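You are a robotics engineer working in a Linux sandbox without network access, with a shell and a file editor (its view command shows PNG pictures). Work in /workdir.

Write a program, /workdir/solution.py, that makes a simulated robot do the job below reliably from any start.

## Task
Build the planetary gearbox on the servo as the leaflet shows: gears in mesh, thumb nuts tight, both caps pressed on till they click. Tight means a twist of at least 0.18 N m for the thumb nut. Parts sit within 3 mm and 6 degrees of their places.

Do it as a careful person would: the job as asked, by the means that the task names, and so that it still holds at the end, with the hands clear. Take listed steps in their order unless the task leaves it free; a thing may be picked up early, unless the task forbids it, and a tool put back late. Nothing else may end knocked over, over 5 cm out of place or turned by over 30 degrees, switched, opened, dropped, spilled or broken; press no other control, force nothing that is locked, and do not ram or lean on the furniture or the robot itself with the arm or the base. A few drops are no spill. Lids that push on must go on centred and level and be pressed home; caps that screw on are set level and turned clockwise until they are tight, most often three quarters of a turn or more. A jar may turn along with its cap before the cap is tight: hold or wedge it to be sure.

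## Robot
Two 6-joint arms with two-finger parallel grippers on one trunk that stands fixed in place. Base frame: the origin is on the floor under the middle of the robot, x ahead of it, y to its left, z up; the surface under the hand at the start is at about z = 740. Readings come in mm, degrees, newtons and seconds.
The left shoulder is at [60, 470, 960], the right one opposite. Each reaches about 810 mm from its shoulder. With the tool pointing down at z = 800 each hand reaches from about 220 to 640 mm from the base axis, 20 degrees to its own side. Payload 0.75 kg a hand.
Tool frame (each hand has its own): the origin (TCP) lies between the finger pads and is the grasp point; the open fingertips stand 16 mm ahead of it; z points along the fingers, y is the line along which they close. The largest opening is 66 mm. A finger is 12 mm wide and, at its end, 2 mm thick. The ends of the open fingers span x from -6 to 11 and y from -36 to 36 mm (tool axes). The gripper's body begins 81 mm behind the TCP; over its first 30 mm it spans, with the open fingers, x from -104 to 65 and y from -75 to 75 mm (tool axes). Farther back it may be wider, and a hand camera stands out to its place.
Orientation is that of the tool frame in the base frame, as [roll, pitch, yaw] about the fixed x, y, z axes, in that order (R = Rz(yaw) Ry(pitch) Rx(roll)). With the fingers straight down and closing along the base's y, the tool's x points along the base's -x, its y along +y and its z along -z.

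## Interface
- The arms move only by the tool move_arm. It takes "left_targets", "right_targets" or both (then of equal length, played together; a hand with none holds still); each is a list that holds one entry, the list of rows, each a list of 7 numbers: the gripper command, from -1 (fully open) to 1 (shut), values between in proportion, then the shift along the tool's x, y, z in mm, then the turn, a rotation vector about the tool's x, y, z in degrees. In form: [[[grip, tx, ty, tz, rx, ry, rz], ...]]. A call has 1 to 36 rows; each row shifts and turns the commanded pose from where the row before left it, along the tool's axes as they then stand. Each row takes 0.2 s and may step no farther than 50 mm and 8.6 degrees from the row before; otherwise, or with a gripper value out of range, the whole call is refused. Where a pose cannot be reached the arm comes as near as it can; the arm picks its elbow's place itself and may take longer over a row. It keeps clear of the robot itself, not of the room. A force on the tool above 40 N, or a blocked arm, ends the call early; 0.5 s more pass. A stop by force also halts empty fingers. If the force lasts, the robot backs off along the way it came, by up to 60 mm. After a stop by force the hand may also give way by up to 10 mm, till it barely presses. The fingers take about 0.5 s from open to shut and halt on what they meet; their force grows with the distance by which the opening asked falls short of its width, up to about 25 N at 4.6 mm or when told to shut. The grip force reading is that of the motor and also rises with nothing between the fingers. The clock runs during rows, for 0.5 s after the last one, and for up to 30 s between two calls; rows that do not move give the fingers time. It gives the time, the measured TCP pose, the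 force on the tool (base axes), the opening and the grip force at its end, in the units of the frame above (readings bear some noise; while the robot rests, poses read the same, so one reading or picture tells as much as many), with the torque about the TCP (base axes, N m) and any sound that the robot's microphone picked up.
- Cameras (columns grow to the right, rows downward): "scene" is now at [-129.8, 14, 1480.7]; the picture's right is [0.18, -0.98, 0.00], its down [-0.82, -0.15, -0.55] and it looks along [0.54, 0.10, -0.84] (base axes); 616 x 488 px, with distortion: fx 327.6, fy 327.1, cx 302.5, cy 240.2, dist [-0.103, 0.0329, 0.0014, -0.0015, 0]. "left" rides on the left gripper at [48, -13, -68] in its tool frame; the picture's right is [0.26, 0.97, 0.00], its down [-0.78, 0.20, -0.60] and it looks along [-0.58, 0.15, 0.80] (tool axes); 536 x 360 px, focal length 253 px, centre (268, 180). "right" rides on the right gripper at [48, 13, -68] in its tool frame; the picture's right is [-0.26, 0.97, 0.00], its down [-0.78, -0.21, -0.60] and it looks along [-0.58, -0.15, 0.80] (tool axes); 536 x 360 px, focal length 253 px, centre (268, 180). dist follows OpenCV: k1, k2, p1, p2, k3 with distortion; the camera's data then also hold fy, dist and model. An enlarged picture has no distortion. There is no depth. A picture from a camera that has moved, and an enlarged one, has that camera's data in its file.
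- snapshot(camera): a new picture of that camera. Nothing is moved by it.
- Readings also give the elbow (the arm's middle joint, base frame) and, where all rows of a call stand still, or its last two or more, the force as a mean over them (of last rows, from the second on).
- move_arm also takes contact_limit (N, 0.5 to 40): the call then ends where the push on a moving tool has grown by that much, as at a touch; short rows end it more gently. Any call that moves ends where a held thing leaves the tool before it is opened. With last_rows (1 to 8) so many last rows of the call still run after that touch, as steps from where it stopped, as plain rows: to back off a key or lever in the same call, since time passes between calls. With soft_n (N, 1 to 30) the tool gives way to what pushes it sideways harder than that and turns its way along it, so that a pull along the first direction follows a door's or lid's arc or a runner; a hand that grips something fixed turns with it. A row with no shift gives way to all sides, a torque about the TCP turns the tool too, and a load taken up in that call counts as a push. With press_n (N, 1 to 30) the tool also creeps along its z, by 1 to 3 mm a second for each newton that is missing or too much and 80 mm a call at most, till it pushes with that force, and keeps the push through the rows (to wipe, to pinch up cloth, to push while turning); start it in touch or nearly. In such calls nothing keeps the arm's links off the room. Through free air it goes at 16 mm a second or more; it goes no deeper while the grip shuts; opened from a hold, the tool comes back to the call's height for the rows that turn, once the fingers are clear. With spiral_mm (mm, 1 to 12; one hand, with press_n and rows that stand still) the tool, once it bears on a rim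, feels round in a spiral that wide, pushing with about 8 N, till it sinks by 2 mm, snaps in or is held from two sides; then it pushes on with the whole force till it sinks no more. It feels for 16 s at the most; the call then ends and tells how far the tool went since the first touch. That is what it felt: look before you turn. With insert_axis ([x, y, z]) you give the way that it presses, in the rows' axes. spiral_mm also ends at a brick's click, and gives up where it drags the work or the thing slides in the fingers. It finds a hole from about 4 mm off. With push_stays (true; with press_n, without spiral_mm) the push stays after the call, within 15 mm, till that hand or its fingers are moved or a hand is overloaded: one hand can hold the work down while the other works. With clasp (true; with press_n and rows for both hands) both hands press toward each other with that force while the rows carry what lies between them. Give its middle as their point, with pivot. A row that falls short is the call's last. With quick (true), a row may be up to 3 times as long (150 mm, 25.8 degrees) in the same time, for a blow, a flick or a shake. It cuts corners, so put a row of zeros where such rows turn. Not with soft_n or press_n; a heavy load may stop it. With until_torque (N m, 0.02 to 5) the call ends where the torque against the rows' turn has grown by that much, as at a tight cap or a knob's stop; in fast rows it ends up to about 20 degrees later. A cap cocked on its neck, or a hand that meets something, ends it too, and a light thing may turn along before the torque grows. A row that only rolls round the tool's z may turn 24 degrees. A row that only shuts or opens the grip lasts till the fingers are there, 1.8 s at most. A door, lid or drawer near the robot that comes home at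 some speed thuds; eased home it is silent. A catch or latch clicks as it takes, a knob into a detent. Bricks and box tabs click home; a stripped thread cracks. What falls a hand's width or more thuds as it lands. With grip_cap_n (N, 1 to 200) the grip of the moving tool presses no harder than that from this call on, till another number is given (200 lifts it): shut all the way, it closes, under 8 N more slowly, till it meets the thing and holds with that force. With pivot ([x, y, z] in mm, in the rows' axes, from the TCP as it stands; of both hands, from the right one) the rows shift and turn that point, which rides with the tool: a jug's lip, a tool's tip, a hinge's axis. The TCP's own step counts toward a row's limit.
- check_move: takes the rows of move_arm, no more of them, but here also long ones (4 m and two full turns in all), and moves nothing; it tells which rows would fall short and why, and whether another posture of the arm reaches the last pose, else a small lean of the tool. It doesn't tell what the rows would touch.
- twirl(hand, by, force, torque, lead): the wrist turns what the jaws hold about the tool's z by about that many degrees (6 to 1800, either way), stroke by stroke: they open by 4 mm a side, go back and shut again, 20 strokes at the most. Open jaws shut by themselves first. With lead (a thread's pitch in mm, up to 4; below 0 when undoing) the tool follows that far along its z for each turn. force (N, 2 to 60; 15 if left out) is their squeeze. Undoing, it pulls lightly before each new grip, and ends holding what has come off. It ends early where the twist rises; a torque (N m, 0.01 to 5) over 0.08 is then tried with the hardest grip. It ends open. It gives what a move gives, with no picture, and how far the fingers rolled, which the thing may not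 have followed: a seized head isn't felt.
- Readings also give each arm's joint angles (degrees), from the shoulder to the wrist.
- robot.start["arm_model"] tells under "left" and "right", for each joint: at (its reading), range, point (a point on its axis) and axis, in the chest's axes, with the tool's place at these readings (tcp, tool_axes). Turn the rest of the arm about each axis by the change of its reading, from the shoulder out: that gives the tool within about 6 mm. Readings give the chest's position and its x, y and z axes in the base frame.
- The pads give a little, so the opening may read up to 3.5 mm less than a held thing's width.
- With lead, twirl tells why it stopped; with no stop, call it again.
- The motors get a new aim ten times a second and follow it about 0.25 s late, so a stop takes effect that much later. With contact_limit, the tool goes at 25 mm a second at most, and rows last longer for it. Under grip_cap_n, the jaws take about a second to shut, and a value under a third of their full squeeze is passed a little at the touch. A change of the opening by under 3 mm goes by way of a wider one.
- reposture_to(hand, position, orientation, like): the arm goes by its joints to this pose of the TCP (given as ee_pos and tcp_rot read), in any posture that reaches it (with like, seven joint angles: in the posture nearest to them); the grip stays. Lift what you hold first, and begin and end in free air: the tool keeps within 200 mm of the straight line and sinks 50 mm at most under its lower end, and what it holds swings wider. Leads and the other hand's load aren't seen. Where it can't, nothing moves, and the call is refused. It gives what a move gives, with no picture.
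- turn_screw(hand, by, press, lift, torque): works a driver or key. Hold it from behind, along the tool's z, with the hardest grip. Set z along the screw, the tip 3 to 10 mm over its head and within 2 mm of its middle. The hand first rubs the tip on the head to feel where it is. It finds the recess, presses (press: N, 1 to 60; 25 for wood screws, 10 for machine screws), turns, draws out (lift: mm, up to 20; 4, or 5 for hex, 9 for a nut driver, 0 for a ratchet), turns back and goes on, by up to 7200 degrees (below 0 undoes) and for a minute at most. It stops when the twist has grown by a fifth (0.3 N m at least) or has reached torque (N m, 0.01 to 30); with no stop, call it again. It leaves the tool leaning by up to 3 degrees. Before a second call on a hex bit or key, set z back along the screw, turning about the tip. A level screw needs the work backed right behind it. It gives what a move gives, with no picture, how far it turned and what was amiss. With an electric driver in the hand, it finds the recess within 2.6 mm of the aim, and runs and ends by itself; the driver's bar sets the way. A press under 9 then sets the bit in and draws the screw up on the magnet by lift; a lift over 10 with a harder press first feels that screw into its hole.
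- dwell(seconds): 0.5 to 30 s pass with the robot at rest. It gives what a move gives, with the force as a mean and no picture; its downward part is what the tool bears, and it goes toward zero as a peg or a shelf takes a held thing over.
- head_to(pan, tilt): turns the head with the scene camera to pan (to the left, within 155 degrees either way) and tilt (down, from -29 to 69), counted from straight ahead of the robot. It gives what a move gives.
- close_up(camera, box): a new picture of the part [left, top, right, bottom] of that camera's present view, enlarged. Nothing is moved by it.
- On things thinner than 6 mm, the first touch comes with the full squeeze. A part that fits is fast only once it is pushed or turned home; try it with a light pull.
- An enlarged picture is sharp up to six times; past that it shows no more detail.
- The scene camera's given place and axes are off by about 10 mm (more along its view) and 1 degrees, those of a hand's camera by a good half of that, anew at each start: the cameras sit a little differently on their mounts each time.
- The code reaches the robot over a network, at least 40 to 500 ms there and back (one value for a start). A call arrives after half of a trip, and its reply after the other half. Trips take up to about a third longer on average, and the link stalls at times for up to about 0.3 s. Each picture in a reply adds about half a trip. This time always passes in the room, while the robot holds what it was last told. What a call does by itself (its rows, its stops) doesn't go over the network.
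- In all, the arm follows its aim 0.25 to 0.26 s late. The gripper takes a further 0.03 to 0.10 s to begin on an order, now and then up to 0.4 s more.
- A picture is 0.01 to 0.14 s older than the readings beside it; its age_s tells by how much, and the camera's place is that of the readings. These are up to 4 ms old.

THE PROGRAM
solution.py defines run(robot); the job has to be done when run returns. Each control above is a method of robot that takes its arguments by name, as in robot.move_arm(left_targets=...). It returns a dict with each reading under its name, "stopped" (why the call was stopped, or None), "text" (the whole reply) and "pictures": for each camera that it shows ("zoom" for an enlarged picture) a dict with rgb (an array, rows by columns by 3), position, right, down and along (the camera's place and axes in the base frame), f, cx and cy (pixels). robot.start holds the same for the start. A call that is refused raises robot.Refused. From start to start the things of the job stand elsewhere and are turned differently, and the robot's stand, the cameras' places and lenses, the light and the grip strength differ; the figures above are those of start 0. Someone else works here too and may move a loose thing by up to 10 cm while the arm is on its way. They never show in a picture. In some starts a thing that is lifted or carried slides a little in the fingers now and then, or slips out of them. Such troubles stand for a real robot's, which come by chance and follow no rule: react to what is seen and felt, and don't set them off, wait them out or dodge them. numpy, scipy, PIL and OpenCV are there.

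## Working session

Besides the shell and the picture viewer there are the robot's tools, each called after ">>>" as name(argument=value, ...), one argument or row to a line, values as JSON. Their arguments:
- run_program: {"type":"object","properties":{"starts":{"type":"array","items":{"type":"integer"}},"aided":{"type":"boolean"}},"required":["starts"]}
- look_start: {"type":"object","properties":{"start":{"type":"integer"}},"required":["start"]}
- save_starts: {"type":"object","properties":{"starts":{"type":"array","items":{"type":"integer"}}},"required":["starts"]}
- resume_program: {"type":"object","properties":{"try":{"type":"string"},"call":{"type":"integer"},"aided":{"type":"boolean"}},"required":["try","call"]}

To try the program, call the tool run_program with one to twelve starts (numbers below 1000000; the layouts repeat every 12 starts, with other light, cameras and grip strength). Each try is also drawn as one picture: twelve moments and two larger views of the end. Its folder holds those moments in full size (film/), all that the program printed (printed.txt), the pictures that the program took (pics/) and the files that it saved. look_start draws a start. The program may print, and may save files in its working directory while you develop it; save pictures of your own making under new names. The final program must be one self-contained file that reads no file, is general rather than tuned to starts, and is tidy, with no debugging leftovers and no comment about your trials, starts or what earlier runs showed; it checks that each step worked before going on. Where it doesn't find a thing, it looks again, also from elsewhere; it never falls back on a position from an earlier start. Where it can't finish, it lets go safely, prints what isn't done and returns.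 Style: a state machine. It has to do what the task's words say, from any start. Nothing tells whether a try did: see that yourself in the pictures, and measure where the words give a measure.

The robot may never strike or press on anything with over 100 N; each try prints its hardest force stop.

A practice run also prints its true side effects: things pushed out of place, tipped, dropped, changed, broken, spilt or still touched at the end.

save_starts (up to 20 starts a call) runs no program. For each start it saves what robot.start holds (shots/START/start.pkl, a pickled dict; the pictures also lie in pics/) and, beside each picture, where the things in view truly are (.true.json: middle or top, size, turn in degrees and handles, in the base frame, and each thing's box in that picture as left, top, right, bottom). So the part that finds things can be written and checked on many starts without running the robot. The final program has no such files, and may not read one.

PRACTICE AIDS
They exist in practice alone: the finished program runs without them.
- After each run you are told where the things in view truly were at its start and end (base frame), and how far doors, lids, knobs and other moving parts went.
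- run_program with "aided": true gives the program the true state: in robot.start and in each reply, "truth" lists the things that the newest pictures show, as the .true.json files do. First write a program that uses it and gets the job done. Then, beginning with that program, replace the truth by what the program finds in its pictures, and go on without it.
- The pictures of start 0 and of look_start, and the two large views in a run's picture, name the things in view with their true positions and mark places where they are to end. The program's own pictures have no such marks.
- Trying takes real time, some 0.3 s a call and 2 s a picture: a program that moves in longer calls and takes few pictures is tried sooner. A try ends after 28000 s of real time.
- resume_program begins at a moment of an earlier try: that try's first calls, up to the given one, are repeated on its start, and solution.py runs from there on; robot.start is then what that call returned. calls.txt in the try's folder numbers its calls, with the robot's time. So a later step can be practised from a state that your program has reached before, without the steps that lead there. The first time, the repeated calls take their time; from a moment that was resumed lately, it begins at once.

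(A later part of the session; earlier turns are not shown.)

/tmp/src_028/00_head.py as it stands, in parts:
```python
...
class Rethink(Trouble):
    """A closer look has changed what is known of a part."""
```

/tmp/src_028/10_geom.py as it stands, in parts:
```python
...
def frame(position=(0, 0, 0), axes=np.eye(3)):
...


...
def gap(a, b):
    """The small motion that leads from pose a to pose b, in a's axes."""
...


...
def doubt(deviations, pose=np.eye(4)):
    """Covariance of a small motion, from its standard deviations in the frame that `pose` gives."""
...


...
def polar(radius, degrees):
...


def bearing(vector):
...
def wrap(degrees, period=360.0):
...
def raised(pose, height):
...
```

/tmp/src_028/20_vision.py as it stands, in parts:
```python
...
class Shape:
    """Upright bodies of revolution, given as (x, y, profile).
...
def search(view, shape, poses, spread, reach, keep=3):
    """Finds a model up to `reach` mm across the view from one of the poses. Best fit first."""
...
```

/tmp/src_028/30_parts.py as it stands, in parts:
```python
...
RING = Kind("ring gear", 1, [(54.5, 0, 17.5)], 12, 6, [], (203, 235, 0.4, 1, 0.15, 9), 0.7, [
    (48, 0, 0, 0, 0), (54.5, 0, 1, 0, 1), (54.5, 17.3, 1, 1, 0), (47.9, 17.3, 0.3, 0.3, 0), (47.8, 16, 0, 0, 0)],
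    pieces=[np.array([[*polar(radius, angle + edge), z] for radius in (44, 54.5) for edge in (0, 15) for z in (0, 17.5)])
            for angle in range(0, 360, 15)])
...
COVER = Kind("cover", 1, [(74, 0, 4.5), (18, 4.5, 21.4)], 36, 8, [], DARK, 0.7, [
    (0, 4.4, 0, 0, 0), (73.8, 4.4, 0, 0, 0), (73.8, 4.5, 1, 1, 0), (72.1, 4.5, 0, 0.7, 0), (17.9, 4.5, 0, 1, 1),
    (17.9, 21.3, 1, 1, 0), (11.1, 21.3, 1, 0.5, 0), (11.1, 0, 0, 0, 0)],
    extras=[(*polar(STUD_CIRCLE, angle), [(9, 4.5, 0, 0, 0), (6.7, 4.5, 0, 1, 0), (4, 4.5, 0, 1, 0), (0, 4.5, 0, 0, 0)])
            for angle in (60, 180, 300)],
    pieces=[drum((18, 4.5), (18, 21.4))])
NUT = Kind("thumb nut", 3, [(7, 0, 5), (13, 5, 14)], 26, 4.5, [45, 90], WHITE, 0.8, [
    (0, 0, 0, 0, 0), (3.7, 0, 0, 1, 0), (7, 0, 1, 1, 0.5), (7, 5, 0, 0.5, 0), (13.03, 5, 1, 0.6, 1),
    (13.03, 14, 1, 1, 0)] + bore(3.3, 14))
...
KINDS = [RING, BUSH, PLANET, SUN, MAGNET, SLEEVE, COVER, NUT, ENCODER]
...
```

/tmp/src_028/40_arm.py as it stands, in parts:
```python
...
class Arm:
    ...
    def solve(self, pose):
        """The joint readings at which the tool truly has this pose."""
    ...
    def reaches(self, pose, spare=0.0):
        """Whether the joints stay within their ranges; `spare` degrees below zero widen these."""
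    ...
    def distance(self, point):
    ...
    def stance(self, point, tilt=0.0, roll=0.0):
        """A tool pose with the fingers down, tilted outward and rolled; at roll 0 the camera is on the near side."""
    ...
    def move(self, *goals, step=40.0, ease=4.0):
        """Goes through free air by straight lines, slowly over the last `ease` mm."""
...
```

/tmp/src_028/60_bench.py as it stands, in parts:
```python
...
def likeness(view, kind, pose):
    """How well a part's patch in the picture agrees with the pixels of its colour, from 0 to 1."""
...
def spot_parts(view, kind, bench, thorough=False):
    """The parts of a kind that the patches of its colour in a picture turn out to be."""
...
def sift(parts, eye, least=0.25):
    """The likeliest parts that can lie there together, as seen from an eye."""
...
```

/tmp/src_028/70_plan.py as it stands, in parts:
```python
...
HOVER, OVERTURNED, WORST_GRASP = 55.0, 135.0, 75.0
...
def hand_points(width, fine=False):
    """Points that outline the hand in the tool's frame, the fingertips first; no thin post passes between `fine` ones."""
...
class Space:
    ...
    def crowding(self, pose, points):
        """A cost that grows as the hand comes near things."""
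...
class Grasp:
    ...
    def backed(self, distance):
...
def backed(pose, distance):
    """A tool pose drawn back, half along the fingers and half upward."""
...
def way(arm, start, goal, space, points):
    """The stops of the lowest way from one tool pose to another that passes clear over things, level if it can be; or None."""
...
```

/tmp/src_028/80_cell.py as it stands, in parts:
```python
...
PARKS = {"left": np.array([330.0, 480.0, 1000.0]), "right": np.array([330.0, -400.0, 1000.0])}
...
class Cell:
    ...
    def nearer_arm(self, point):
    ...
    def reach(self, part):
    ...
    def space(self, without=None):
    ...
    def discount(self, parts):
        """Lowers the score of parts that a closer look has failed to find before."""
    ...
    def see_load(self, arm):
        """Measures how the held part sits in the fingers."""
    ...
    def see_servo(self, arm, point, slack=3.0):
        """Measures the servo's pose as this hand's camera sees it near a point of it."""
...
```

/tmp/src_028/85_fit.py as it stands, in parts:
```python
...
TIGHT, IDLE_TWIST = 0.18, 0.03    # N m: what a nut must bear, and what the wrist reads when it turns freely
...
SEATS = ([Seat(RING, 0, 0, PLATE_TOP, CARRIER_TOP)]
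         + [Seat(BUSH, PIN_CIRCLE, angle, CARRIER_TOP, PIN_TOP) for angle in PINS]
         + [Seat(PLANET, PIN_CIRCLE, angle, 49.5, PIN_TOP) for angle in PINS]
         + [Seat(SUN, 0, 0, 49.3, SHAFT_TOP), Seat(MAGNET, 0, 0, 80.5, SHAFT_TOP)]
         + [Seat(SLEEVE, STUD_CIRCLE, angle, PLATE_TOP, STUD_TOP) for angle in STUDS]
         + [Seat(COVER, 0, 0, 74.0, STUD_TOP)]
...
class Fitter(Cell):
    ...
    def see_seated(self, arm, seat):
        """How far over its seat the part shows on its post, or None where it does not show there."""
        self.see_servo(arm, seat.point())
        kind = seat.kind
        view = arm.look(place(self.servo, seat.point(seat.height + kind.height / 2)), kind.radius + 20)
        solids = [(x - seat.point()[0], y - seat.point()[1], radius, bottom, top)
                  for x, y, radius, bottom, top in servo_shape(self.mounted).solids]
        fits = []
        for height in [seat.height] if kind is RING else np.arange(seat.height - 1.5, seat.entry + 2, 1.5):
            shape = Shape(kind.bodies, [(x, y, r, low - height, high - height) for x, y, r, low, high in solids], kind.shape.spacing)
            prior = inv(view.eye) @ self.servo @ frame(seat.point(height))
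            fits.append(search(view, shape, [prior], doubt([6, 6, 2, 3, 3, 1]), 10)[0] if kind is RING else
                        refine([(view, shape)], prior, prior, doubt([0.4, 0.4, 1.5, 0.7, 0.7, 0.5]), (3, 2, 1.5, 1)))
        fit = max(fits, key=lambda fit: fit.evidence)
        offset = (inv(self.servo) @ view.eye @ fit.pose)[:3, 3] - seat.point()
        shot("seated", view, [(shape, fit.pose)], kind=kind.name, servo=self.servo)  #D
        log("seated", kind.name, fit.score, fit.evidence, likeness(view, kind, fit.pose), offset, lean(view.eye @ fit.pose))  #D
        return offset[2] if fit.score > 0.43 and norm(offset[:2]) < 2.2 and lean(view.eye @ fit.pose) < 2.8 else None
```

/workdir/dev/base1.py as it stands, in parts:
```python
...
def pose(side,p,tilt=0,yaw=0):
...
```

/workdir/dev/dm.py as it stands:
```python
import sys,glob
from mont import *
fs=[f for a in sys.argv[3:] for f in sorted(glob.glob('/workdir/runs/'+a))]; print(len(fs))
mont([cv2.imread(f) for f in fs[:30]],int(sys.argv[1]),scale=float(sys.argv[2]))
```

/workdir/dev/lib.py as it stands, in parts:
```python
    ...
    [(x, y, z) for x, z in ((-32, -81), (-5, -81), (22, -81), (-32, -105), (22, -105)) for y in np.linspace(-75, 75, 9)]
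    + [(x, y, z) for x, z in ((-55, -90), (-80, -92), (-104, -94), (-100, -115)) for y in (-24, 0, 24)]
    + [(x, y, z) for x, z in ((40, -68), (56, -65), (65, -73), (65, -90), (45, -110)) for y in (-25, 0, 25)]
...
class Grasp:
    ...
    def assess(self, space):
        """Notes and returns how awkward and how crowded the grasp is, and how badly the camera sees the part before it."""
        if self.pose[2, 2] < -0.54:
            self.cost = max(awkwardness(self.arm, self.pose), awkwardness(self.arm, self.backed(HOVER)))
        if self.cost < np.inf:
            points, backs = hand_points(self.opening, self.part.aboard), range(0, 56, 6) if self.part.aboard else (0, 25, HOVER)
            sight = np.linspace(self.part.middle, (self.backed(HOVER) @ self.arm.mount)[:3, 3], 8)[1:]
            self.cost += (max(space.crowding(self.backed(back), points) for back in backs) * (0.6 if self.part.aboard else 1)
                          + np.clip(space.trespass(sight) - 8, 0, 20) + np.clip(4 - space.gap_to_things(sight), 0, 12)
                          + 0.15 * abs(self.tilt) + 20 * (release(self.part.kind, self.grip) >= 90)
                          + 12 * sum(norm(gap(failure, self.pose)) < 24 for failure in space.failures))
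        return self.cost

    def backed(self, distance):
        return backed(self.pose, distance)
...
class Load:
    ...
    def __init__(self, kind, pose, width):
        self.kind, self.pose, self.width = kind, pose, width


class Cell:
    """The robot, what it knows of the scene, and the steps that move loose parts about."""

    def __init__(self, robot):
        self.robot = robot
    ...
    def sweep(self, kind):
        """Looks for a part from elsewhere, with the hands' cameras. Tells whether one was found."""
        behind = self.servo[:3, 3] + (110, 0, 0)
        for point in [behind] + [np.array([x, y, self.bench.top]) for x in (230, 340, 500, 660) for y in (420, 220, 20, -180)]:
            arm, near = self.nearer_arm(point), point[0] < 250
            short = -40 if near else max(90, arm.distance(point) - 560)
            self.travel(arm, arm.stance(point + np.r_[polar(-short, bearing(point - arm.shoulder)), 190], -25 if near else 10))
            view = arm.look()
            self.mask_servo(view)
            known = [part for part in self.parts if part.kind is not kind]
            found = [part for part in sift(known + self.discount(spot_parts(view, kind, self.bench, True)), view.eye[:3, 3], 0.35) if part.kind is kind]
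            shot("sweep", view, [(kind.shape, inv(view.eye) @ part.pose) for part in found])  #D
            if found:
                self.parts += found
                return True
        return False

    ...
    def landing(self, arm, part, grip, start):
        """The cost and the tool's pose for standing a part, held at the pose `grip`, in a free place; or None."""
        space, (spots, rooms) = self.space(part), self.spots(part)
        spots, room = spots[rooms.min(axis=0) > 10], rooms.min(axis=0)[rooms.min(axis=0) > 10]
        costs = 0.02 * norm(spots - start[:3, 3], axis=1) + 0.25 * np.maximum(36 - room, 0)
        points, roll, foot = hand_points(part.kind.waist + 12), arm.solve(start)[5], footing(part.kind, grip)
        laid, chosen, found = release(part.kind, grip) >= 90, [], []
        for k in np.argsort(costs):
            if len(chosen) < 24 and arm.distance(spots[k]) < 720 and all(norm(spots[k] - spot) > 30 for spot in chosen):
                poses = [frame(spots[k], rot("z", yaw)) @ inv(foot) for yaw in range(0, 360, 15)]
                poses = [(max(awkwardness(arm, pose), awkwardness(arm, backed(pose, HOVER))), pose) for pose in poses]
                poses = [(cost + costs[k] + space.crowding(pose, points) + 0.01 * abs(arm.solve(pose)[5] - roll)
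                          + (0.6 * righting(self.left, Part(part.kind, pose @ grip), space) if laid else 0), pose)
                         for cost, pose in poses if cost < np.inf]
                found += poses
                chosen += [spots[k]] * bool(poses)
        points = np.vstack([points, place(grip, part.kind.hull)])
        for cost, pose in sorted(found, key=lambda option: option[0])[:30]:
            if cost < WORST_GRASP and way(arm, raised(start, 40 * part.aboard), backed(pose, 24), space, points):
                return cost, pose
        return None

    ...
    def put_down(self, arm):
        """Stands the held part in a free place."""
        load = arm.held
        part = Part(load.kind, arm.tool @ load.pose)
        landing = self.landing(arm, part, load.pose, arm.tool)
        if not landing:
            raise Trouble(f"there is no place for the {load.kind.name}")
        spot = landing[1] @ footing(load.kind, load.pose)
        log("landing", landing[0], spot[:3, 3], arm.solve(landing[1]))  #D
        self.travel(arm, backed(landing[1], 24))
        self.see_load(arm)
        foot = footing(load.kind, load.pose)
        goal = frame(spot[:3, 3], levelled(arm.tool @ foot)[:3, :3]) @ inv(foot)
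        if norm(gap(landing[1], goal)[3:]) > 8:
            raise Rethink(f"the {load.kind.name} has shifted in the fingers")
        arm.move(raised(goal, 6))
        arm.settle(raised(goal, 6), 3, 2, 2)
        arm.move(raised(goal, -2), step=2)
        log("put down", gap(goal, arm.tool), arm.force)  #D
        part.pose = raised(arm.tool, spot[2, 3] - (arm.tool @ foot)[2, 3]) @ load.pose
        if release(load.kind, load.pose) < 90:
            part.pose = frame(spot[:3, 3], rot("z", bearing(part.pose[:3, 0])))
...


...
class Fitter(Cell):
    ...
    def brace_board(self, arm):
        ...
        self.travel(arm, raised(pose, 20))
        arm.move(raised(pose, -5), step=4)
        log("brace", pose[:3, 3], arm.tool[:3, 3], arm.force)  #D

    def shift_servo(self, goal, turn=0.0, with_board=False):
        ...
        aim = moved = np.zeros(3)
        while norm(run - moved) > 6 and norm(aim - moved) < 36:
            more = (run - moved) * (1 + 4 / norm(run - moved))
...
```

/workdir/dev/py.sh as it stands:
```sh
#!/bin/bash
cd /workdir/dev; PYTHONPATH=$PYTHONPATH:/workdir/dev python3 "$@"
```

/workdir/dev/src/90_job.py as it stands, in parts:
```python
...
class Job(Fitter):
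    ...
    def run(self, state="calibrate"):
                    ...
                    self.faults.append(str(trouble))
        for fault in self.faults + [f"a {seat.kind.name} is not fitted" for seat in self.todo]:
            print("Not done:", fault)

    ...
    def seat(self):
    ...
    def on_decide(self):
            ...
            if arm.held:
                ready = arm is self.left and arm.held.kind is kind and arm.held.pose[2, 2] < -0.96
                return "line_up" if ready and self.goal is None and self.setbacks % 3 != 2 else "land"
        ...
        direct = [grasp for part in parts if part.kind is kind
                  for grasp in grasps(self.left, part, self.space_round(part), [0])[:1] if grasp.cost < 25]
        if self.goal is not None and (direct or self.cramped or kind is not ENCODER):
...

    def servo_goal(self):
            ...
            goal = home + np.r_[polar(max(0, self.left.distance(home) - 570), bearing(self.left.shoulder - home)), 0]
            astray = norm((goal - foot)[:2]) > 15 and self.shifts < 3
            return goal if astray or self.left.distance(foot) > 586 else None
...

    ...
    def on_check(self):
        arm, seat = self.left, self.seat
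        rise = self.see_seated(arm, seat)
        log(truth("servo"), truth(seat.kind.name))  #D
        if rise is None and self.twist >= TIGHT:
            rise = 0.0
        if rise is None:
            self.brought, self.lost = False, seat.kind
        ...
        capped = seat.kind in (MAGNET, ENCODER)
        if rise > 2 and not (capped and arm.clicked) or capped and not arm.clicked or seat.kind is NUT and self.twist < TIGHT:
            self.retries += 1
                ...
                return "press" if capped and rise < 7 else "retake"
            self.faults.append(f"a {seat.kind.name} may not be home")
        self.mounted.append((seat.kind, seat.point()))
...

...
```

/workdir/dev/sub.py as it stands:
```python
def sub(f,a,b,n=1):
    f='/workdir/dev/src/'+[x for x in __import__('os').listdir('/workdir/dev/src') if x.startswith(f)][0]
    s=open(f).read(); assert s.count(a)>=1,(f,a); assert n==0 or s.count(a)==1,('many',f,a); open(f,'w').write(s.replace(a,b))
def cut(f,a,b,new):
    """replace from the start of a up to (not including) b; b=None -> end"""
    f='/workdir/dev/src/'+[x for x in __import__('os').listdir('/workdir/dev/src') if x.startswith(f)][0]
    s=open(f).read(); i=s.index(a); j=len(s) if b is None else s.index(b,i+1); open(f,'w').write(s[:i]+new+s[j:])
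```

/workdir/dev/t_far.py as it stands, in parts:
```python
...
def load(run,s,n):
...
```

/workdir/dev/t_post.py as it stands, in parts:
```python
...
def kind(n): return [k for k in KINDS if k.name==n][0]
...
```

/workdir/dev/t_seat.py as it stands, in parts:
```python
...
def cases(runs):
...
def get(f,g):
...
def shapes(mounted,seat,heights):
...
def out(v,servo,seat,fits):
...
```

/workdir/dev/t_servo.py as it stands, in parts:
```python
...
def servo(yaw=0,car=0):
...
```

```bash
cd /workdir/dev; cat /tmp/seat.txt; cat > /tmp/t.py <<'EOF'
from t_far import *
c=load('028',147,282); pos={a:a.stance(PARKS[a.side]) for a in c.arms}; last=None
behind=c.servo[:3,3]+(110,0,0)
for point in [behind]+[np.array([x,y,c.bench.top]) for x in (230,340,500,660) for y in (420,220,20,-180)]:
    arm,near=c.nearer_arm(point),point[0]<250
    short=-40 if near else max(90,arm.distance(point)-560)
    goal=arm.stance(point+np.r_[polar(-short,bearing(point-arm.shoulder)),190],-25 if near else 10)
    if arm is not last: pos[arm]=arm.stance(PARKS[arm.side])
    w=way(arm,pos[arm],goal,c.space(),hand_points(66)); print(point.round(),arm.side,arm.solve(goal).round(),arm.reaches(goal),w is not None)
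    if w: pos[arm]=goal
    last=arm
EOF
./py.sh /tmp/t.py; python3 dm.py 4 0.8 '028_start147/dbg/03[12]*_sweep.jpg' '028_start147/dbg/035*_sweep.jpg'
```

```text
[567. 158. 747.] left [33. 25. 79. -4. 67.  1.] True True
[230. 420. 746.] left [ 18.  -4. 123.  -4.  87.   1.] True True
[230. 220. 746.] left [57. 17. 94. -4. 94.  1.] True True
[230.  20. 746.] left [ 71.  64.  11.  -4. 130.   1.] False False
[ 230. -180.  746.] right [58. 23. 84.  4. 98.  3.] True True
[340. 420. 746.] left [ 11. -34. 145.  -4.  60.   1.] True True
[340. 220. 746.] left [ 43. -15. 131.  -4.  55.   1.] True True
[340.  20. 746.] left [59. 13. 98. -4. 60.  1.] True True
[ 340. -180.  746.] right [ 45. -10. 126.   4.  55.   3.] True True
[500. 420. 746.] left [  8.  -2. 118.  -4.  55.   1.] True True
[500. 220. 746.] left [ 31.   9. 104.  -4.  58.   1.] True True
[500.  20. 746.] left [47. 32. 68. -4. 71.  1.] True True
[ 500. -180.  746.] right [32. 12. 99.  4. 60.  3.] True True
[660. 420. 746.] left [ 6. 26. 77. -4. 67.  1.] True True
[660. 220. 746.] left [24. 37. 59. -4. 75.  1.] True True
[660.  20. 746.] left [38. 37. 59. -4. 75.  1.] True True
[ 660. -180.  746.] right [25. 36. 60.  4. 75.  3.] True True
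4
```

View /tmp/m.png

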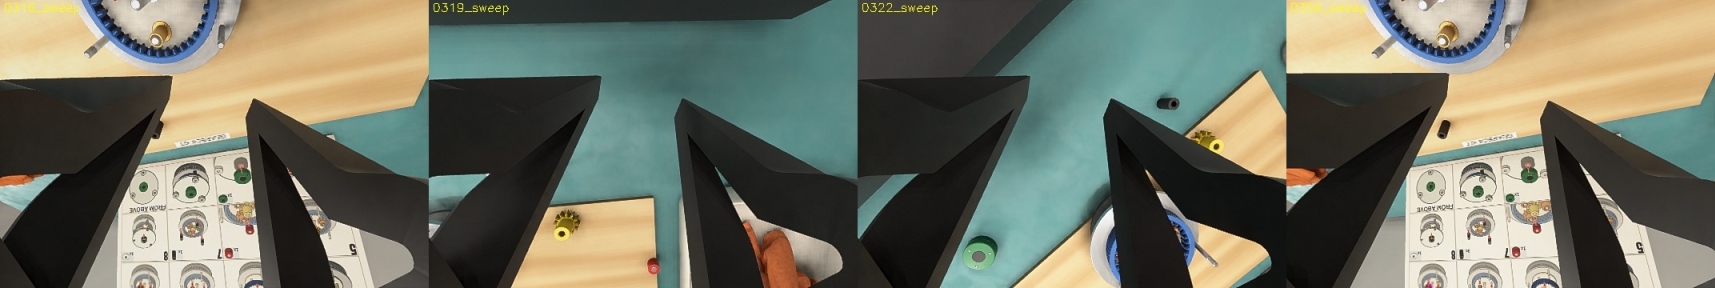

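```bash
cd /workdir/dev; cat > /tmp/e.py <<'EOF'
from sub import *
# cover holes in view
sub('70','''                          + 12 * sum(norm(gap(failure, self.pose)) < 24 for failure in space.failures))
''','''                          + 12 * sum(norm(gap(failure, self.pose)) < 24 for failure in space.failures))
            if self.part.kind is COVER:
                self.cost += 0.8 * max(0, abs(wrap(bearing(inv(self.grip)[:3, 0]), 120)) - 26)    # else no stud hole shows
''')
sub('70','((-55, -90), (-80, -92), (-104, -94), (-100, -115))','((-55, -90), (-80, -92), (-104, -94), (-106, -112), (-100, -130))')
sub('80','''                poses = [(cost + costs[k] + space.crowding(pose, points) + 0.01 * abs(arm.solve(pose)[5] - roll)
''','''                poses = [(cost + costs[k] + max(space.crowding(backed(pose, back), points) for back in (0, 25, HOVER))
                          + 0.01 * abs(arm.solve(pose)[5] - roll)
''')
sub('80','''            arm, near = self.nearer_arm(point), point[0] < 250
            short = -40 if near else max(90, arm.distance(point) - 560)
''','''            arm = self.nearer_arm(point)
            arm.grip, near = -1, point[0] < 250 and arm.distance(point) < 400
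            short = -40 if near else max(90, arm.distance(point) - 560)
''')
sub('80','''            found = [part for part in sift(known + self.discount(spot_parts(view, kind, self.bench, True)), view.eye[:3, 3], 0.35) if part.kind is kind]
''','''            found = sift(known + self.discount(spot_parts(view, kind, self.bench, True)), view.eye[:3, 3], 0.35)
            found = [part for part in found if part.kind is kind and self.reach(part) < 790]
''')
sub('85','''        arm.move(raised(pose, -5), step=4)
''','''        for height in (2, -1, -4, -7):
            arm.move(raised(pose, height), step=4)
            if arm.force[2] > 14:
                break
''')
sub('85','while norm(run - moved) > 6 and norm(aim - moved) < 36:','while norm(run - moved) > np.clip(0.15 * norm(run), 6, 11) and norm(aim - moved) < 36:')
sub('85','''        self.see_load(arm)
        self.see_servo(arm, seat.point(seat.entry))
''','''        self.see_load(arm)
        if not arm.held.straight:
            raise Rethink(f"the {seat.kind.name} has swung round in the fingers")
        self.see_servo(arm, seat.point(seat.entry))
''')
sub('80','''        self.kind, self.pose, self.width = kind, pose, width
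''','''        self.kind, self.pose, self.width = kind, pose, width

    @property
    def straight(self):
        """Whether its axis lies along the fingers, foot first."""
        return self.pose[2, 2] < -0.96
''')
sub('90','arm.held.kind is kind and arm.held.pose[2, 2] < -0.96','arm.held.kind is kind and arm.held.straight')
sub('90','[:1] if grasp.cost < 25]','[:1] if grasp.cost < 12 + self.rounds]')
sub('90','astray = norm((goal - foot)[:2]) > 15 and self.shifts < 3','astray = norm((home - foot)[:2]) > 42 and norm((goal - foot)[:2]) > 15 and self.shifts < 3')
sub('90','[f"a {seat.kind.name} is not fitted" for seat in self.todo]','[f"one {seat.kind.name} is not fitted" for seat in self.todo]')
sub('90','f"a {seat.kind.name} may not be home"','f"one {seat.kind.name} may not be home"')
EOF
./py.sh /tmp/e.py; sleep 120; cat /tmp/seat.txt
```

```text
301 181.91330313682556
flanged  D 69 rej 0 score [0.6  0.65 0.73] lat [0.5  1.19] rise [-2.45 -0.9   0.67  2.15  2.95] >2: 5
flanged  E 69 rej 0 score [0.6  0.65 0.73] lat [0.5  1.14] rise [-2.45 -0.94  0.69  2.16  2.81] >2: 5
planet   D 61 rej 0 score [0.53 0.56 0.64] lat [0.56 0.95] rise [-1.21 -0.22  0.34  1.01  6.83] >2: 1
planet   E 61 rej 0 score [0.53 0.56 0.64] lat [0.54 0.94] rise [-1.21 -0.25  0.37  1.04  6.83] >2: 1
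sun gea  D 18 rej 0 score [0.65 0.67 0.7 ] lat [0.38 0.84] rise [-0.06  0.22  0.56  1.25  2.  ] >2: 1
sun gea  E 18 rej 0 score [0.65 0.67 0.7 ] lat [0.39 0.85] rise [-0.    0.23  0.55  1.09  1.41] >2: 0
magnet   D 27 rej 0 score [0.67 0.74 0.77] lat [0.7  1.37] rise [-3.52 -0.68  0.    0.94  1.27] >2: 0
magnet   E 27 rej 0 score [0.67 0.74 0.77] lat [0.73 1.32] rise [-3.65 -0.62 -0.07  1.01  1.41] >2: 0
spacer   D 55 rej 1 score [0.31 0.54 0.81] lat [0.56 1.56] rise [-2.14 -1.72 -1.12 -0.18  0.49] >2: 0
spacer   E 55 rej 1 score [0.31 0.57 0.8 ] lat [0.56 1.54] rise [-2.08 -1.63 -1.03 -0.18  0.35] >2: 0
cover    D 14 rej 0 score [0.79 0.81 0.85] lat [1.06 2.01] rise [-3.16 -2.91 -1.68 -1.11 -0.82] >2: 0
cover    E 14 rej 0 score [0.79 0.81 0.85] lat [1.06 2.01] rise [-3.16 -2.9  -1.65 -1.11 -0.81] >2: 0
thumb n  D 41 rej 2 score [0.41 0.58 0.65] lat [0.87 3.33] rise [-3.8  -2.9  -2.1  -0.32 -0.05] >2: 0
thumb n  E 41 rej 2 score [0.41 0.58 0.65] lat [0.88 3.33] rise [-3.8  -2.91 -2.1  -0.21 -0.01] >2: 0
encoder  D 16 rej 0 score [0.76 0.76 0.81] lat [0.62 1.79] rise [-4.99 -2.57 -0.71  0.85  1.46] >2: 0
encoder  E 16 rej 0 score [0.76 0.76 0.81] lat [0.62 1.79] rise [-4.99 -2.58 -0.76  0.84  1.44] >2: 0
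```

```bash
cd /workdir/dev; cat > /tmp/e.py <<'EOF'
from sub import *
cut('85','        for height in [seat.height] if kind is RING','        fit = max(fits','''        spread, reach = (doubt([6, 6, 2, 3, 3, 1]), 10) if kind is RING else (doubt([0.5, 0.5, 1.5, 0.7, 0.7, 0.5]), 3)
        for height in [seat.height] if kind is RING else np.arange(seat.height - 1.5, seat.entry + 2, 2):
            shape = Shape(kind.bodies, [(x, y, r, low - height, high - height) for x, y, r, low, high in solids], kind.shape.spacing)
            fits += search(view, shape, [inv(view.eye) @ self.servo @ frame(seat.point(height))], spread, reach, 2)
''')
sub('85','norm(offset[:2]) < 2.2 and','norm(offset[:2]) < (2.2 if kind is RING else 3.5) and')
sub('90','''        rise = self.see_seated(arm, seat)
''','''        rise = 0.0 if self.twist >= TIGHT else self.see_seated(arm, seat)
''')
sub('90','''        if rise is None and self.twist >= TIGHT:
            rise = 0.0
''','')
sub('90','if rise > 2 and not','if rise > 2.5 and not')
EOF
./py.sh /tmp/e.py; cat sub.py; sed -n '/def see_seated/,$p' src/85_fit.py; ls /workdir/runs/028_start140; head -c 600 /workdir/runs/028_start140/calls.txt; grep -c snap /workdir/runs/028_start140/calls.txt; cat /workdir/runs/028_start140/printed.txt | head; cat build.py src/00_head.py
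```

```text
def sub(f,a,b,n=1):
    f='/workdir/dev/src/'+[x for x in __import__('os').listdir('/workdir/dev/src') if x.startswith(f)][0]
    s=open(f).read(); assert s.count(a)>=1,(f,a); assert n==0 or s.count(a)==1,('many',f,a); open(f,'w').write(s.replace(a,b))
def cut(f,a,b,new):
    """replace from the start of a up to (not including) b; b=None -> end"""
    f='/workdir/dev/src/'+[x for x in __import__('os').listdir('/workdir/dev/src') if x.startswith(f)][0]
    s=open(f).read(); i=s.index(a); j=len(s) if b is None else s.index(b,i+1); open(f,'w').write(s[:i]+new+s[j:])
    def see_seated(self, arm, seat):
        """How far over its seat the part shows on its post, or None where it does not show there."""
        self.see_servo(arm, seat.point())
        kind = seat.kind
        view = arm.look(place(self.servo, seat.point(seat.height + kind.height / 2)), kind.radius + 20)
        solids = [(x - seat.point()[0], y - seat.point()[1], radius, bottom, top)
                  for x, y, radius, bottom, top in servo_shape(self.mounted).solids]
        fits = []
        spread, reach = (doubt([6, 6, 2, 3, 3, 1]), 10) if kind is RING else (doubt([0.5, 0.5, 1.5, 0.7, 0.7, 0.5]), 3)
        for height in [seat.height] if kind is RING else np.arange(seat.height - 1.5, seat.entry + 2, 2):
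            shape = Shape(kind.bodies, [(x, y, r, low - height, high - height) for x, y, r, low, high in solids], kind.shape.spacing)
            fits += search(view, shape, [inv(view.eye) @ self.servo @ frame(seat.point(height))], spread, reach, 2)
        fit = max(fits, key=lambda fit: fit.evidence)
        offset = (inv(self.servo) @ view.eye @ fit.pose)[:3, 3] - seat.point()
        shot("seated", view, [(shape, fit.pose)], kind=kind.name, servo=self.servo)  #D
        log("seated", kind.name, fit.score, fit.evidence, likeness(view, kind, fit.pose), offset, lean(view.eye @ fit.pose))  #D
        return offset[2] if fit.score > 0.43 and norm(offset[:2]) < (2.2 if kind is RING else 3.5) and lean(view.eye @ fit.pose) < 2.8 else None
calls.txt
ck
dbg
film
film.png
log.txt
pics
printed.txt
replies.txt
solution.py
1 0.8 s reposture_to
2 2.0 s move_arm
3 2.1 s close_up
4 3.4 s move_arm
5 3.5 s close_up
6 6.9 s move_arm
7 7.7 s reposture_to
8 8.9 s move_arm
9 9.1 s close_up
10 10.3 s move_arm
11 10.5 s close_up
12 13.7 s move_arm
13 14.9 s head_to
14 15.1 s snapshot
15 15.2 s close_up
16 16.1 s close_up
17 23.7 s move_arm
18 23.8 s close_up
19 26.4 s move_arm
20 26.5 s close_up
21 29.1 s move_arm
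22 29.2 s close_up
23 33.8 s move_arm
24 33.9 s close_up
25 36.6 s move_arm
26 36.7 s close_up
27 39.7 s move_arm
28 39.8 s close_up
29 43.5 s move_arm
30 43.6 s close_up
31 48.9 s move_arm
32 55.4 s move_arm
33 1
import sys,glob,re
mode=sys.argv[1] if len(sys.argv)>1 else 'debug'
out=[]
for f in sorted(glob.glob('/workdir/dev/src/*.py')):
    out.append(open(f).read().strip('\n'))
s='\n\n\n'.join(out)+'\n'
if mode=='final':
    s=''.join(l for l in s.splitlines(True) if not l.rstrip().endswith('#D'))
else:
    s+='\n\n'+open('/workdir/dev/debug.py').read()
    if mode=='exp': s+='\n\n'+open(f'/workdir/dev/exp/{sys.argv[2]}.py').read()
    s+='\nrun=wrap_run(run)\n' if mode!='lib' else ''
compile(s,'solution.py','exec')
open('/workdir/dev/lib.py' if mode=='lib' else '/workdir/solution.py','w').write(s)
print(mode,len(s.splitlines()),'lines')
"""Builds the planetary gearbox on the servo, in the leaflet's order.

Units are mm, degrees and newtons; poses are 4 x 4 matrices in the base frame unless named otherwise.
"""
import itertools
import re

import cv2
import numpy as np
from numpy.linalg import inv, norm
from scipy.optimize import least_squares
from scipy.spatial.distance import cdist
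from scipy.spatial.transform import Rotation

cv2.setNumThreads(1)

EDGE_SLOPE = 0.04     # step of log brightness per pixel that counts as half an edge
EDGE_NOISE = 3.0      # pixels of doubt per edge point, allowing for errors that neighbours share


class Trouble(Exception):
    """A step did not go as planned."""


class Rethink(Trouble):
    """A closer look has changed what is known of a part."""
```

```bash
cd /workdir/dev; python3 build.py lib; grep -h " seated " /workdir/runs/028_start*/log.txt /workdir/runs/025_start*/log.txt| sed 's/  */ /g; s/^ //' | awk '{k=$4; s=($4=="cover")?$7:$8; a[k]=a[k]" "s} END{for(k in a) print k,a[k]}' | python3 -c "
import sys,numpy as np
for l in sys.stdin:
    k,*v=l.split(); v=np.sort(np.array(v,float)); print(k,len(v),v[:4],np.median(v))"
cat > /tmp/t.py <<'EOF'
from t_seat import *
from t_far import load
def neg(a):
    v,w,mounted,seat,servo,e=get(*a); i=SEATS.index(seat); res=[]
    r,s=a[0].split('/')[3].split('_start'); n=int(os.path.basename(a[0])[:4]); cks=[int(x[:-4]) for x in os.listdir(a[0].split('dbg')[0]+'ck')]
    w.grey=load(r,s,max(x for x in cks if x<n)).left.camera.grey
    if i+1>=len(SEATS) or seat.kind is NUT and SEATS[i+1].kind is NUT: return []
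    nxt=SEATS[i+1]; mounted=mounted+[(seat.kind,seat.point())]; fits=[]
    for h,sh in shapes(mounted,nxt,np.arange(nxt.height-1.5,nxt.entry+2,2)):
        fits+=search(w,sh,[inv(w.eye)@servo@frame(nxt.point(h))],doubt([.5,.5,1.5,.7,.7,.5]),3,2)
    f=max(fits,key=lambda f:f.evidence)
    return [(nxt.kind.name,f.score,likeness(w,nxt.kind,f.pose),*out(w,servo,nxt,fits)[1:])] if f.share>.5 else []
R=sum(Pool(2).map(neg,list(cases(['028']))),[])
for k in KINDS:
    a=np.array([r[1:] for r in R if r[0]==k.name])
    if len(a): print(k.name,len(a),'score',np.sort(a[:,0])[::-1][:5],'like',np.sort(a[:,1])[::-1][:5],'pass',((a[:,0]>.43)&(a[:,2]<3.5)&(a[:,4]<2.8)).sum())
EOF
OMP_NUM_THREADS=1 ./py.sh /tmp/t.py
```

```text
lib 2300 lines
spacer 55 [0.04 0.4  0.41 0.42] 0.6
encoder 16 [0.92 0.94 0.95 0.96] 0.97
magnet 27 [0.97 0.98 0.98 0.99] 1.0
ring 24 [0.89 0.9  0.96 0.96] 1.0
thumb 41 [0.23 0.28 0.39 0.39] 0.63
flanged 69 [0.2  0.9  0.93 0.96] 1.0
sun 18 [0.53 0.54 0.55 0.56] 0.6
planet 61 [0.75 0.76 0.78 0.78] 0.83
cover 14 [0.45 0.76 0.8  0.8 ] 0.91
flanged bush 26 score [0.42 0.4  0.4  0.38 0.34] like [0. 0. 0. 0. 0.] pass 0
planet gear 33 score [0.4  0.38 0.38 0.37 0.37] like [0.06 0.03 0.03 0.02 0.02] pass 0
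sun gear 11 score [0.4  0.39 0.38 0.38 0.36] like [0. 0. 0. 0. 0.] pass 0
magnet cap 11 score [0.54 0.51 0.5  0.47 0.46] like [0. 0. 0. 0. 0.] pass 5
spacer sleeve 13 score [0.23 0.22 0.21 0.21 0.21] like [0.34 0.33 0.29 0.28 0.28] pass 0
cover 1 score [0.29] like [0.01] pass 0
thumb nut 8 score [0.23 0.22 0.21 0.2  0.17] like [0.09 0.08 0.06 0.04 0.03] pass 0
encoder cap 7 score [0.39 0.38 0.38 0.38 0.36] like [0. 0. 0. 0. 0.] pass 0
```

```bash
cd /workdir/dev; ls; wc -l src/*; tail -n 60 src/85_fit*
```

```text
base0.py
base1.py
build.py
cal6.pkl
d6.py
debug.py
dm.py
ev.sh
exp
k0.py
lay.py
lg.sh
lib.py
mont.py
py.sh
resume.txt
servo_ba.py
servo_ba2.py
src
sub.py
sur6.pkl
t_board.py
t_cal.py
t_clip.py
t_col.py
t_cov.py
t_cy.py
t_far.py
t_fing.py
t_goal.py
t_hand.py
t_kin.py
t_lag.py
t_load.py
t_lying.py
t_noise.py
t_nutcol.py
t_parts.py
t_plan.py
t_post.py
t_rep.py
t_ring.py
t_ring2.py
t_ring3.py
t_seat.py
t_servo.py
t_set.py
t_stiff.py
t_sur.py
t_trim.py
v0.py
vis.py
    26 src/00_head.py
    76 src/10_geom.py
   279 src/20_vision.py
   128 src/30_parts.py
   236 src/40_arm.py
    91 src/50_calib.py
   230 src/60_bench.py
   184 src/70_plan.py
   437 src/80_cell.py
   293 src/85_fit.py
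   233 src/90_job.py
  2213 total
        free = arm.roll(start + ROLL_RANGE, 24 if height > seat.height + 1.4 else 10, until_torque=0.12)
        log("stroke", free, start - arm.joints[5], arm.twist, arm.force, arm.width, self.foot(arm) if arm.held else "")  #D
        return max(height - NUT_PITCH * (start - arm.joints[5]) / 360, seat.height), free

    def start_nut(self, arm, seat, yaw, stir):
        """Presses the held nut on its stud and turns it. Returns its height, or None if a light pull lifts it off again."""
        self.lower(arm, seat, yaw, seat.entry - 3, stir)
        arm.press(4)
        log("pressed", self.foot(arm) - seat.point(0), arm.force)  #D
        height, _ = self.stroke(arm, seat, THREAD_START)
        arm.relax()
        start = arm.tool
        arm.follow([arm.solve(raised(start, rise)) for rise in (2, 4, 6, 7)], still=2, stride=9)
        log("pulled", arm.tool[:3, 3] - start[:3, 3], arm.force)  #D
        return height if arm.tool[2, 3] - start[2, 3] < 4.8 else None

    def run_down(self, arm, seat, height):
        """Turns the nut down its stud, stroke by stroke. Tells whether it met its seat."""
        for _ in range(10):
            self.regrip_nut(arm, seat, height, ROLL_RANGE)
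            height, free = self.stroke(arm, seat, height)
            if not free and height < seat.height + 1.5:
                return True
        return False

    def tighten(self, arm, seat):
        """Twists the seated nut with the hardest grip till the fingers slip. Returns the twist that it bore."""
        twists = []
        for roll in (20, 100, -60, 60):
            self.regrip_nut(arm, seat, seat.height, roll)
            readings = []
            for _ in range(3):
                if arm.roll(11, 3) and abs(arm.width - NUT.waist) < 5:
                    readings.append(-arm.twist - IDLE_TWIST)
                else:
                    break
            twists.append(np.median(readings or [0]))
            log("tighten", np.array(readings), arm.force, arm.width)  #D
            if len(twists) > 1 and max(twists) > TIGHT:
                break
        arm.relax()
        return max(twists)

    def see_seated(self, arm, seat):
        """How far over its seat the part shows on its post, or None where it does not show there."""
        self.see_servo(arm, seat.point())
        kind = seat.kind
        view = arm.look(place(self.servo, seat.point(seat.height + kind.height / 2)), kind.radius + 20)
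        solids = [(x - seat.point()[0], y - seat.point()[1], radius, bottom, top)
                  for x, y, radius, bottom, top in servo_shape(self.mounted).solids]
        fits = []
        spread, reach = (doubt([6, 6, 2, 3, 3, 1]), 10) if kind is RING else (doubt([0.5, 0.5, 1.5, 0.7, 0.7, 0.5]), 3)
        for height in [seat.height] if kind is RING else np.arange(seat.height - 1.5, seat.entry + 2, 2):
            shape = Shape(kind.bodies, [(x, y, r, low - height, high - height) for x, y, r, low, high in solids], kind.shape.spacing)
            fits += search(view, shape, [inv(view.eye) @ self.servo @ frame(seat.point(height))], spread, reach, 2)
        fit = max(fits, key=lambda fit: fit.evidence)
        offset = (inv(self.servo) @ view.eye @ fit.pose)[:3, 3] - seat.point()
        shot("seated", view, [(shape, fit.pose)], kind=kind.name, servo=self.servo)  #D
        log("seated", kind.name, fit.score, fit.evidence, likeness(view, kind, fit.pose), offset, lean(view.eye @ fit.pose))  #D
        return offset[2] if fit.score > 0.43 and norm(offset[:2]) < (2.2 if kind is RING else 3.5) and lean(view.eye @ fit.pose) < 2.8 else None
```

```bash
cd /workdir/dev; cat src/90_job*
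```

```text
# ---------------------------------------------------------------- the job

class Job(Fitter):
    """The state machine. Each state is a method `on_<name>` that returns the name of the next one."""

    def __init__(self, robot):
        super().__init__(robot)
        self.todo = list(SEATS)
        self.faults = []
        self.home = self.goal = self.cramped = self.grasp = self.after_pick = self.yaw = self.height = None
        self.rounds = self.setbacks = self.retries = self.shifts = self.tows = self.twist = 0
        self.brought = False

    def run(self, state="calibrate"):
        while state != "end":
            checkpoint(self, state)  #D
            try:
                state = getattr(self, "on_" + state)()
            except Rethink as news:
                log("rethink", news)  #D
                state = "end" if state == "give_up" else "decide"
            except Exception as trouble:
                log("TROUBLE", trouble if isinstance(trouble, Trouble) else _tb.format_exc())  #D
                self.setbacks += 1
                state = "end" if state == "give_up" else "recover" if self.setbacks < 9 else "give_up"
                if state != "recover":
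                    self.faults.append(str(trouble))
        for fault in self.faults + [f"one {seat.kind.name} is not fitted" for seat in self.todo]:
            print("Not done:", fault)

    @property
    def seat(self):
        return self.todo[0]

    def on_calibrate(self):
        self.calibrate()
        self.home = self.servo.copy()
        return "survey"

    def on_survey(self):
        self.survey()
        return "decide"

    def on_decide(self):
        if not self.todo:
            return "finish"
        kind = self.seat.kind
        self.rounds += 1
        if self.rounds > 40:
            self.faults.append(f"the {kind.name} cannot be taken in a useful way")
            return "give_up"
        self.goal = self.servo_goal()
        self.reserved = [] if self.goal is None else self.lane(self.goal)
        for arm in self.arms:
            if arm.held:
                ready = arm is self.left and arm.held.kind is kind and arm.held.straight
                return "line_up" if ready and self.goal is None and self.setbacks % 3 != 2 else "land"
        parts = [part for part in self.parts if part.aboard] or self.likeliest(kind)
        direct = [grasp for part in parts if part.kind is kind
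                  for grasp in grasps(self.left, part, self.space_round(part), [0])[:1] if grasp.cost < 12 + self.rounds]
        if self.goal is not None and (direct or self.cramped or kind is not ENCODER):
            blockers = [part for part in self.in_the_way(self.reserved) if part is not self.cramped]
            return self.ferry(blockers) if blockers else "shift"
        if direct:
            self.grasp, self.after_pick = min(direct, key=lambda grasp: grasp.cost - 10 * grasp.part.score), "line_up"
            return "pick"
        return self.ferry(parts) if parts else "search"

    def servo_goal(self):
        """Where the servo has to be slid before the next seat is filled, or None. For the last one it goes back home."""
        foot = self.servo[:3, 3]
        if self.cramped:
            return self.working_place(self.cramped)
        if self.seat.kind is ENCODER:
            home = self.home[:3, 3]
            goal = home + np.r_[polar(max(0, self.left.distance(home) - 570), bearing(self.left.shoulder - home)), 0]
            astray = norm((home - foot)[:2]) > 42 and norm((goal - foot)[:2]) > 15 and self.shifts < 3
            return goal if astray or self.left.distance(foot) > 586 else None
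        early = not self.mounted and self.shifts < 2
        if self.stud_reach(foot) > 586 or early and any(self.clearance(part, foot[None])[0] < 82 for part in self.far_parts()):
            return self.working_place() if self.goal is None else self.goal
        return None

    def ferry(self, parts, needed=True):
        """Sets out to move the first of some parts that can be moved, else to clear the way to one of them.

        A part that is not needed itself, and cannot be moved or may be no part at all, is left out of the plans.
        """
        for part in parts:
            plan = self.plan_ferry(part)
            if plan:
                self.grasp, self.after_pick = plan[1], "land"
                return "pick"
        for part in [part for part in parts if needed or part.score > 0.45]:
            others, barred = self.hindrances(part)
            log("hindrances", part.kind.name, part.middle, [other.kind.name for other in others], barred)  #D
            if barred and not self.cramped:
                self.cramped = part
                return "decide"
            if others and needed:
                return self.ferry(others, False)
            if self.reach(part) > 700 and self.bench.inland(part.middle) > 0 and self.tows < 2 and part.score > 0.45:
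                self.goal = self.servo[:3, 3] + np.r_[polar(16, bearing(self.nearer_arm(part.middle).shoulder - part.middle)), 0]
                return "tow"
        if not needed:
            self.parts.remove(min(parts, key=lambda part: part.score))
            return "decide"
        self.ghosts.append(parts[0])
        raise Trouble(f"the {parts[0].kind.name} cannot be brought within reach")

    def on_search(self):
        """Looks for a part that has been lost or is not yet found: over the bench, on the servo, then from close by."""
        kind, self.lost = self.lost or self.seat.kind, None
        self.survey()
        if sum(part.score > 0.45 for part in self.likeliest(kind)) < self.missing(kind):
            self.hunt(kind)
        if not self.likeliest(self.seat.kind) and not self.sweep(self.seat.kind):
            raise Trouble(f"no {self.seat.kind.name} is to be seen")
        return "decide"

    def on_shift(self):
        goal, self.goal, self.cramped = self.goal, None, None
        self.shifts += 1
        askew = wrap(bearing(self.home[:3, 0]) - bearing(self.servo[:3, 0]), 120)
        self.shift_servo(goal, 0 if self.missing(COVER) else np.clip(askew, -30, 30))
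        self.parts = [part for part in self.parts if not part.aboard]
        return "survey"

    def on_tow(self):
        """Draws the board a little nearer, with all that is on it, for a part that is beyond both hands."""
        goal, self.goal = self.goal, None
        self.tows += 1
        self.shift_servo(goal, with_board=True)
        self.parts = []
        return "survey"

    def on_pick(self):
        log("grasp", self.grasp.arm.side, self.grasp.part.kind.name, self.grasp.part.middle, self.grasp.yaw, self.grasp.tilt, self.grasp.cost, self.after_pick)  #D
        self.pick(self.grasp)
        return self.after_pick

    def on_land(self):
        self.put_down(self.left if self.left.held else self.right)
        return "decide"

    def on_line_up(self):
        self.left.clicked, self.brought, self.twist = False, True, 0
        self.yaw = self.line_up(self.left, self.seat)
        return "start_nut" if self.seat.kind is NUT else "lower"

    def on_lower(self):
        arm, seat = self.left, self.seat
        self.work_down(arm, seat, self.yaw)
        if self.foot(arm)[2] > max(seat.entry - 4, seat.height + 2.5):
            raise Trouble(f"the {seat.kind.name} does not go on")
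        self.let_go(arm, seat.kind.waist)
        return "check"

    def on_start_nut(self):
        self.height = self.start_nut(self.left, self.seat, self.yaw, 1.5 * bool(self.setbacks))
        if self.height is None:
            raise Trouble("the thumb nut does not catch its thread")
        return "screw"

    def on_screw(self):
        arm, seat = self.left, self.seat
        self.twist = self.tighten(arm, seat) if self.run_down(arm, seat, self.height) else 0
        self.let_go(arm, NUT.waist)
        return "check"

    def on_check(self):
        arm, seat = self.left, self.seat
        rise = 0.0 if self.twist >= TIGHT else self.see_seated(arm, seat)
        log(truth("servo"), truth(seat.kind.name))  #D
        if rise is None:
            self.brought, self.lost = False, seat.kind
            raise Trouble(f"the {seat.kind.name} is not on its post")
        self.height = seat.height + rise
        capped = seat.kind in (MAGNET, ENCODER)
        if rise > 2.5 and not (capped and arm.clicked) or capped and not arm.clicked or seat.kind is NUT and self.twist < TIGHT:
            self.retries += 1
            if self.retries < 4:
                return "press" if capped and rise < 7 else "retake"
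            self.faults.append(f"one {seat.kind.name} may not be home")
        self.mounted.append((seat.kind, seat.point()))
        self.todo.pop(0)
        self.rounds = self.setbacks = self.retries = self.shifts = self.twist = 0
        self.brought, self.lost = False, None
        return "decide"

    def on_retake(self):
        self.retake(self.left, self.seat, self.height)
        return "screw" if self.seat.kind is NUT else "lower"

    def on_press(self):
        self.press_cap(self.left, self.seat, self.height)
        return "check"

    def on_recover(self):
        """Gets both hands clear, keeping hold of a part that is still in the fingers."""
        if self.bench is None:
            return "calibrate"
        self.cramped = self.goal = None
        for arm in self.arms:
            self.withdraw(arm)
        self.brought &= not self.left.held and norm(self.left.tool[:2, 3] - self.servo[:2, 3]) < 130
        return "revisit" if self.brought else "search" if self.lost else "survey"

    def on_revisit(self):
        """Goes back over the seat to see whether the part that has left the hand is on it."""
        arm, seat = self.left, self.seat
        self.park(arm)
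        self.track_servo()
        arm.grip = 1 - 2 * min(seat.kind.waist + 14, OPEN_WIDTH) / OPEN_WIDTH
        self.travel(arm, arm.within_reach(arm.stance(place(self.servo, seat.point(max(seat.entry, 80) + 48)))))
        return "check"

    def on_finish(self):
        for arm in self.arms:
            self.park(arm)
        return "end"

    def on_give_up(self):
        for arm in self.arms if self.bench else ():
            self.withdraw(arm)
            if arm.held:
                self.put_down(arm)
            self.park(arm)
        return "end"


def run(robot):
    Job(robot).run()
```

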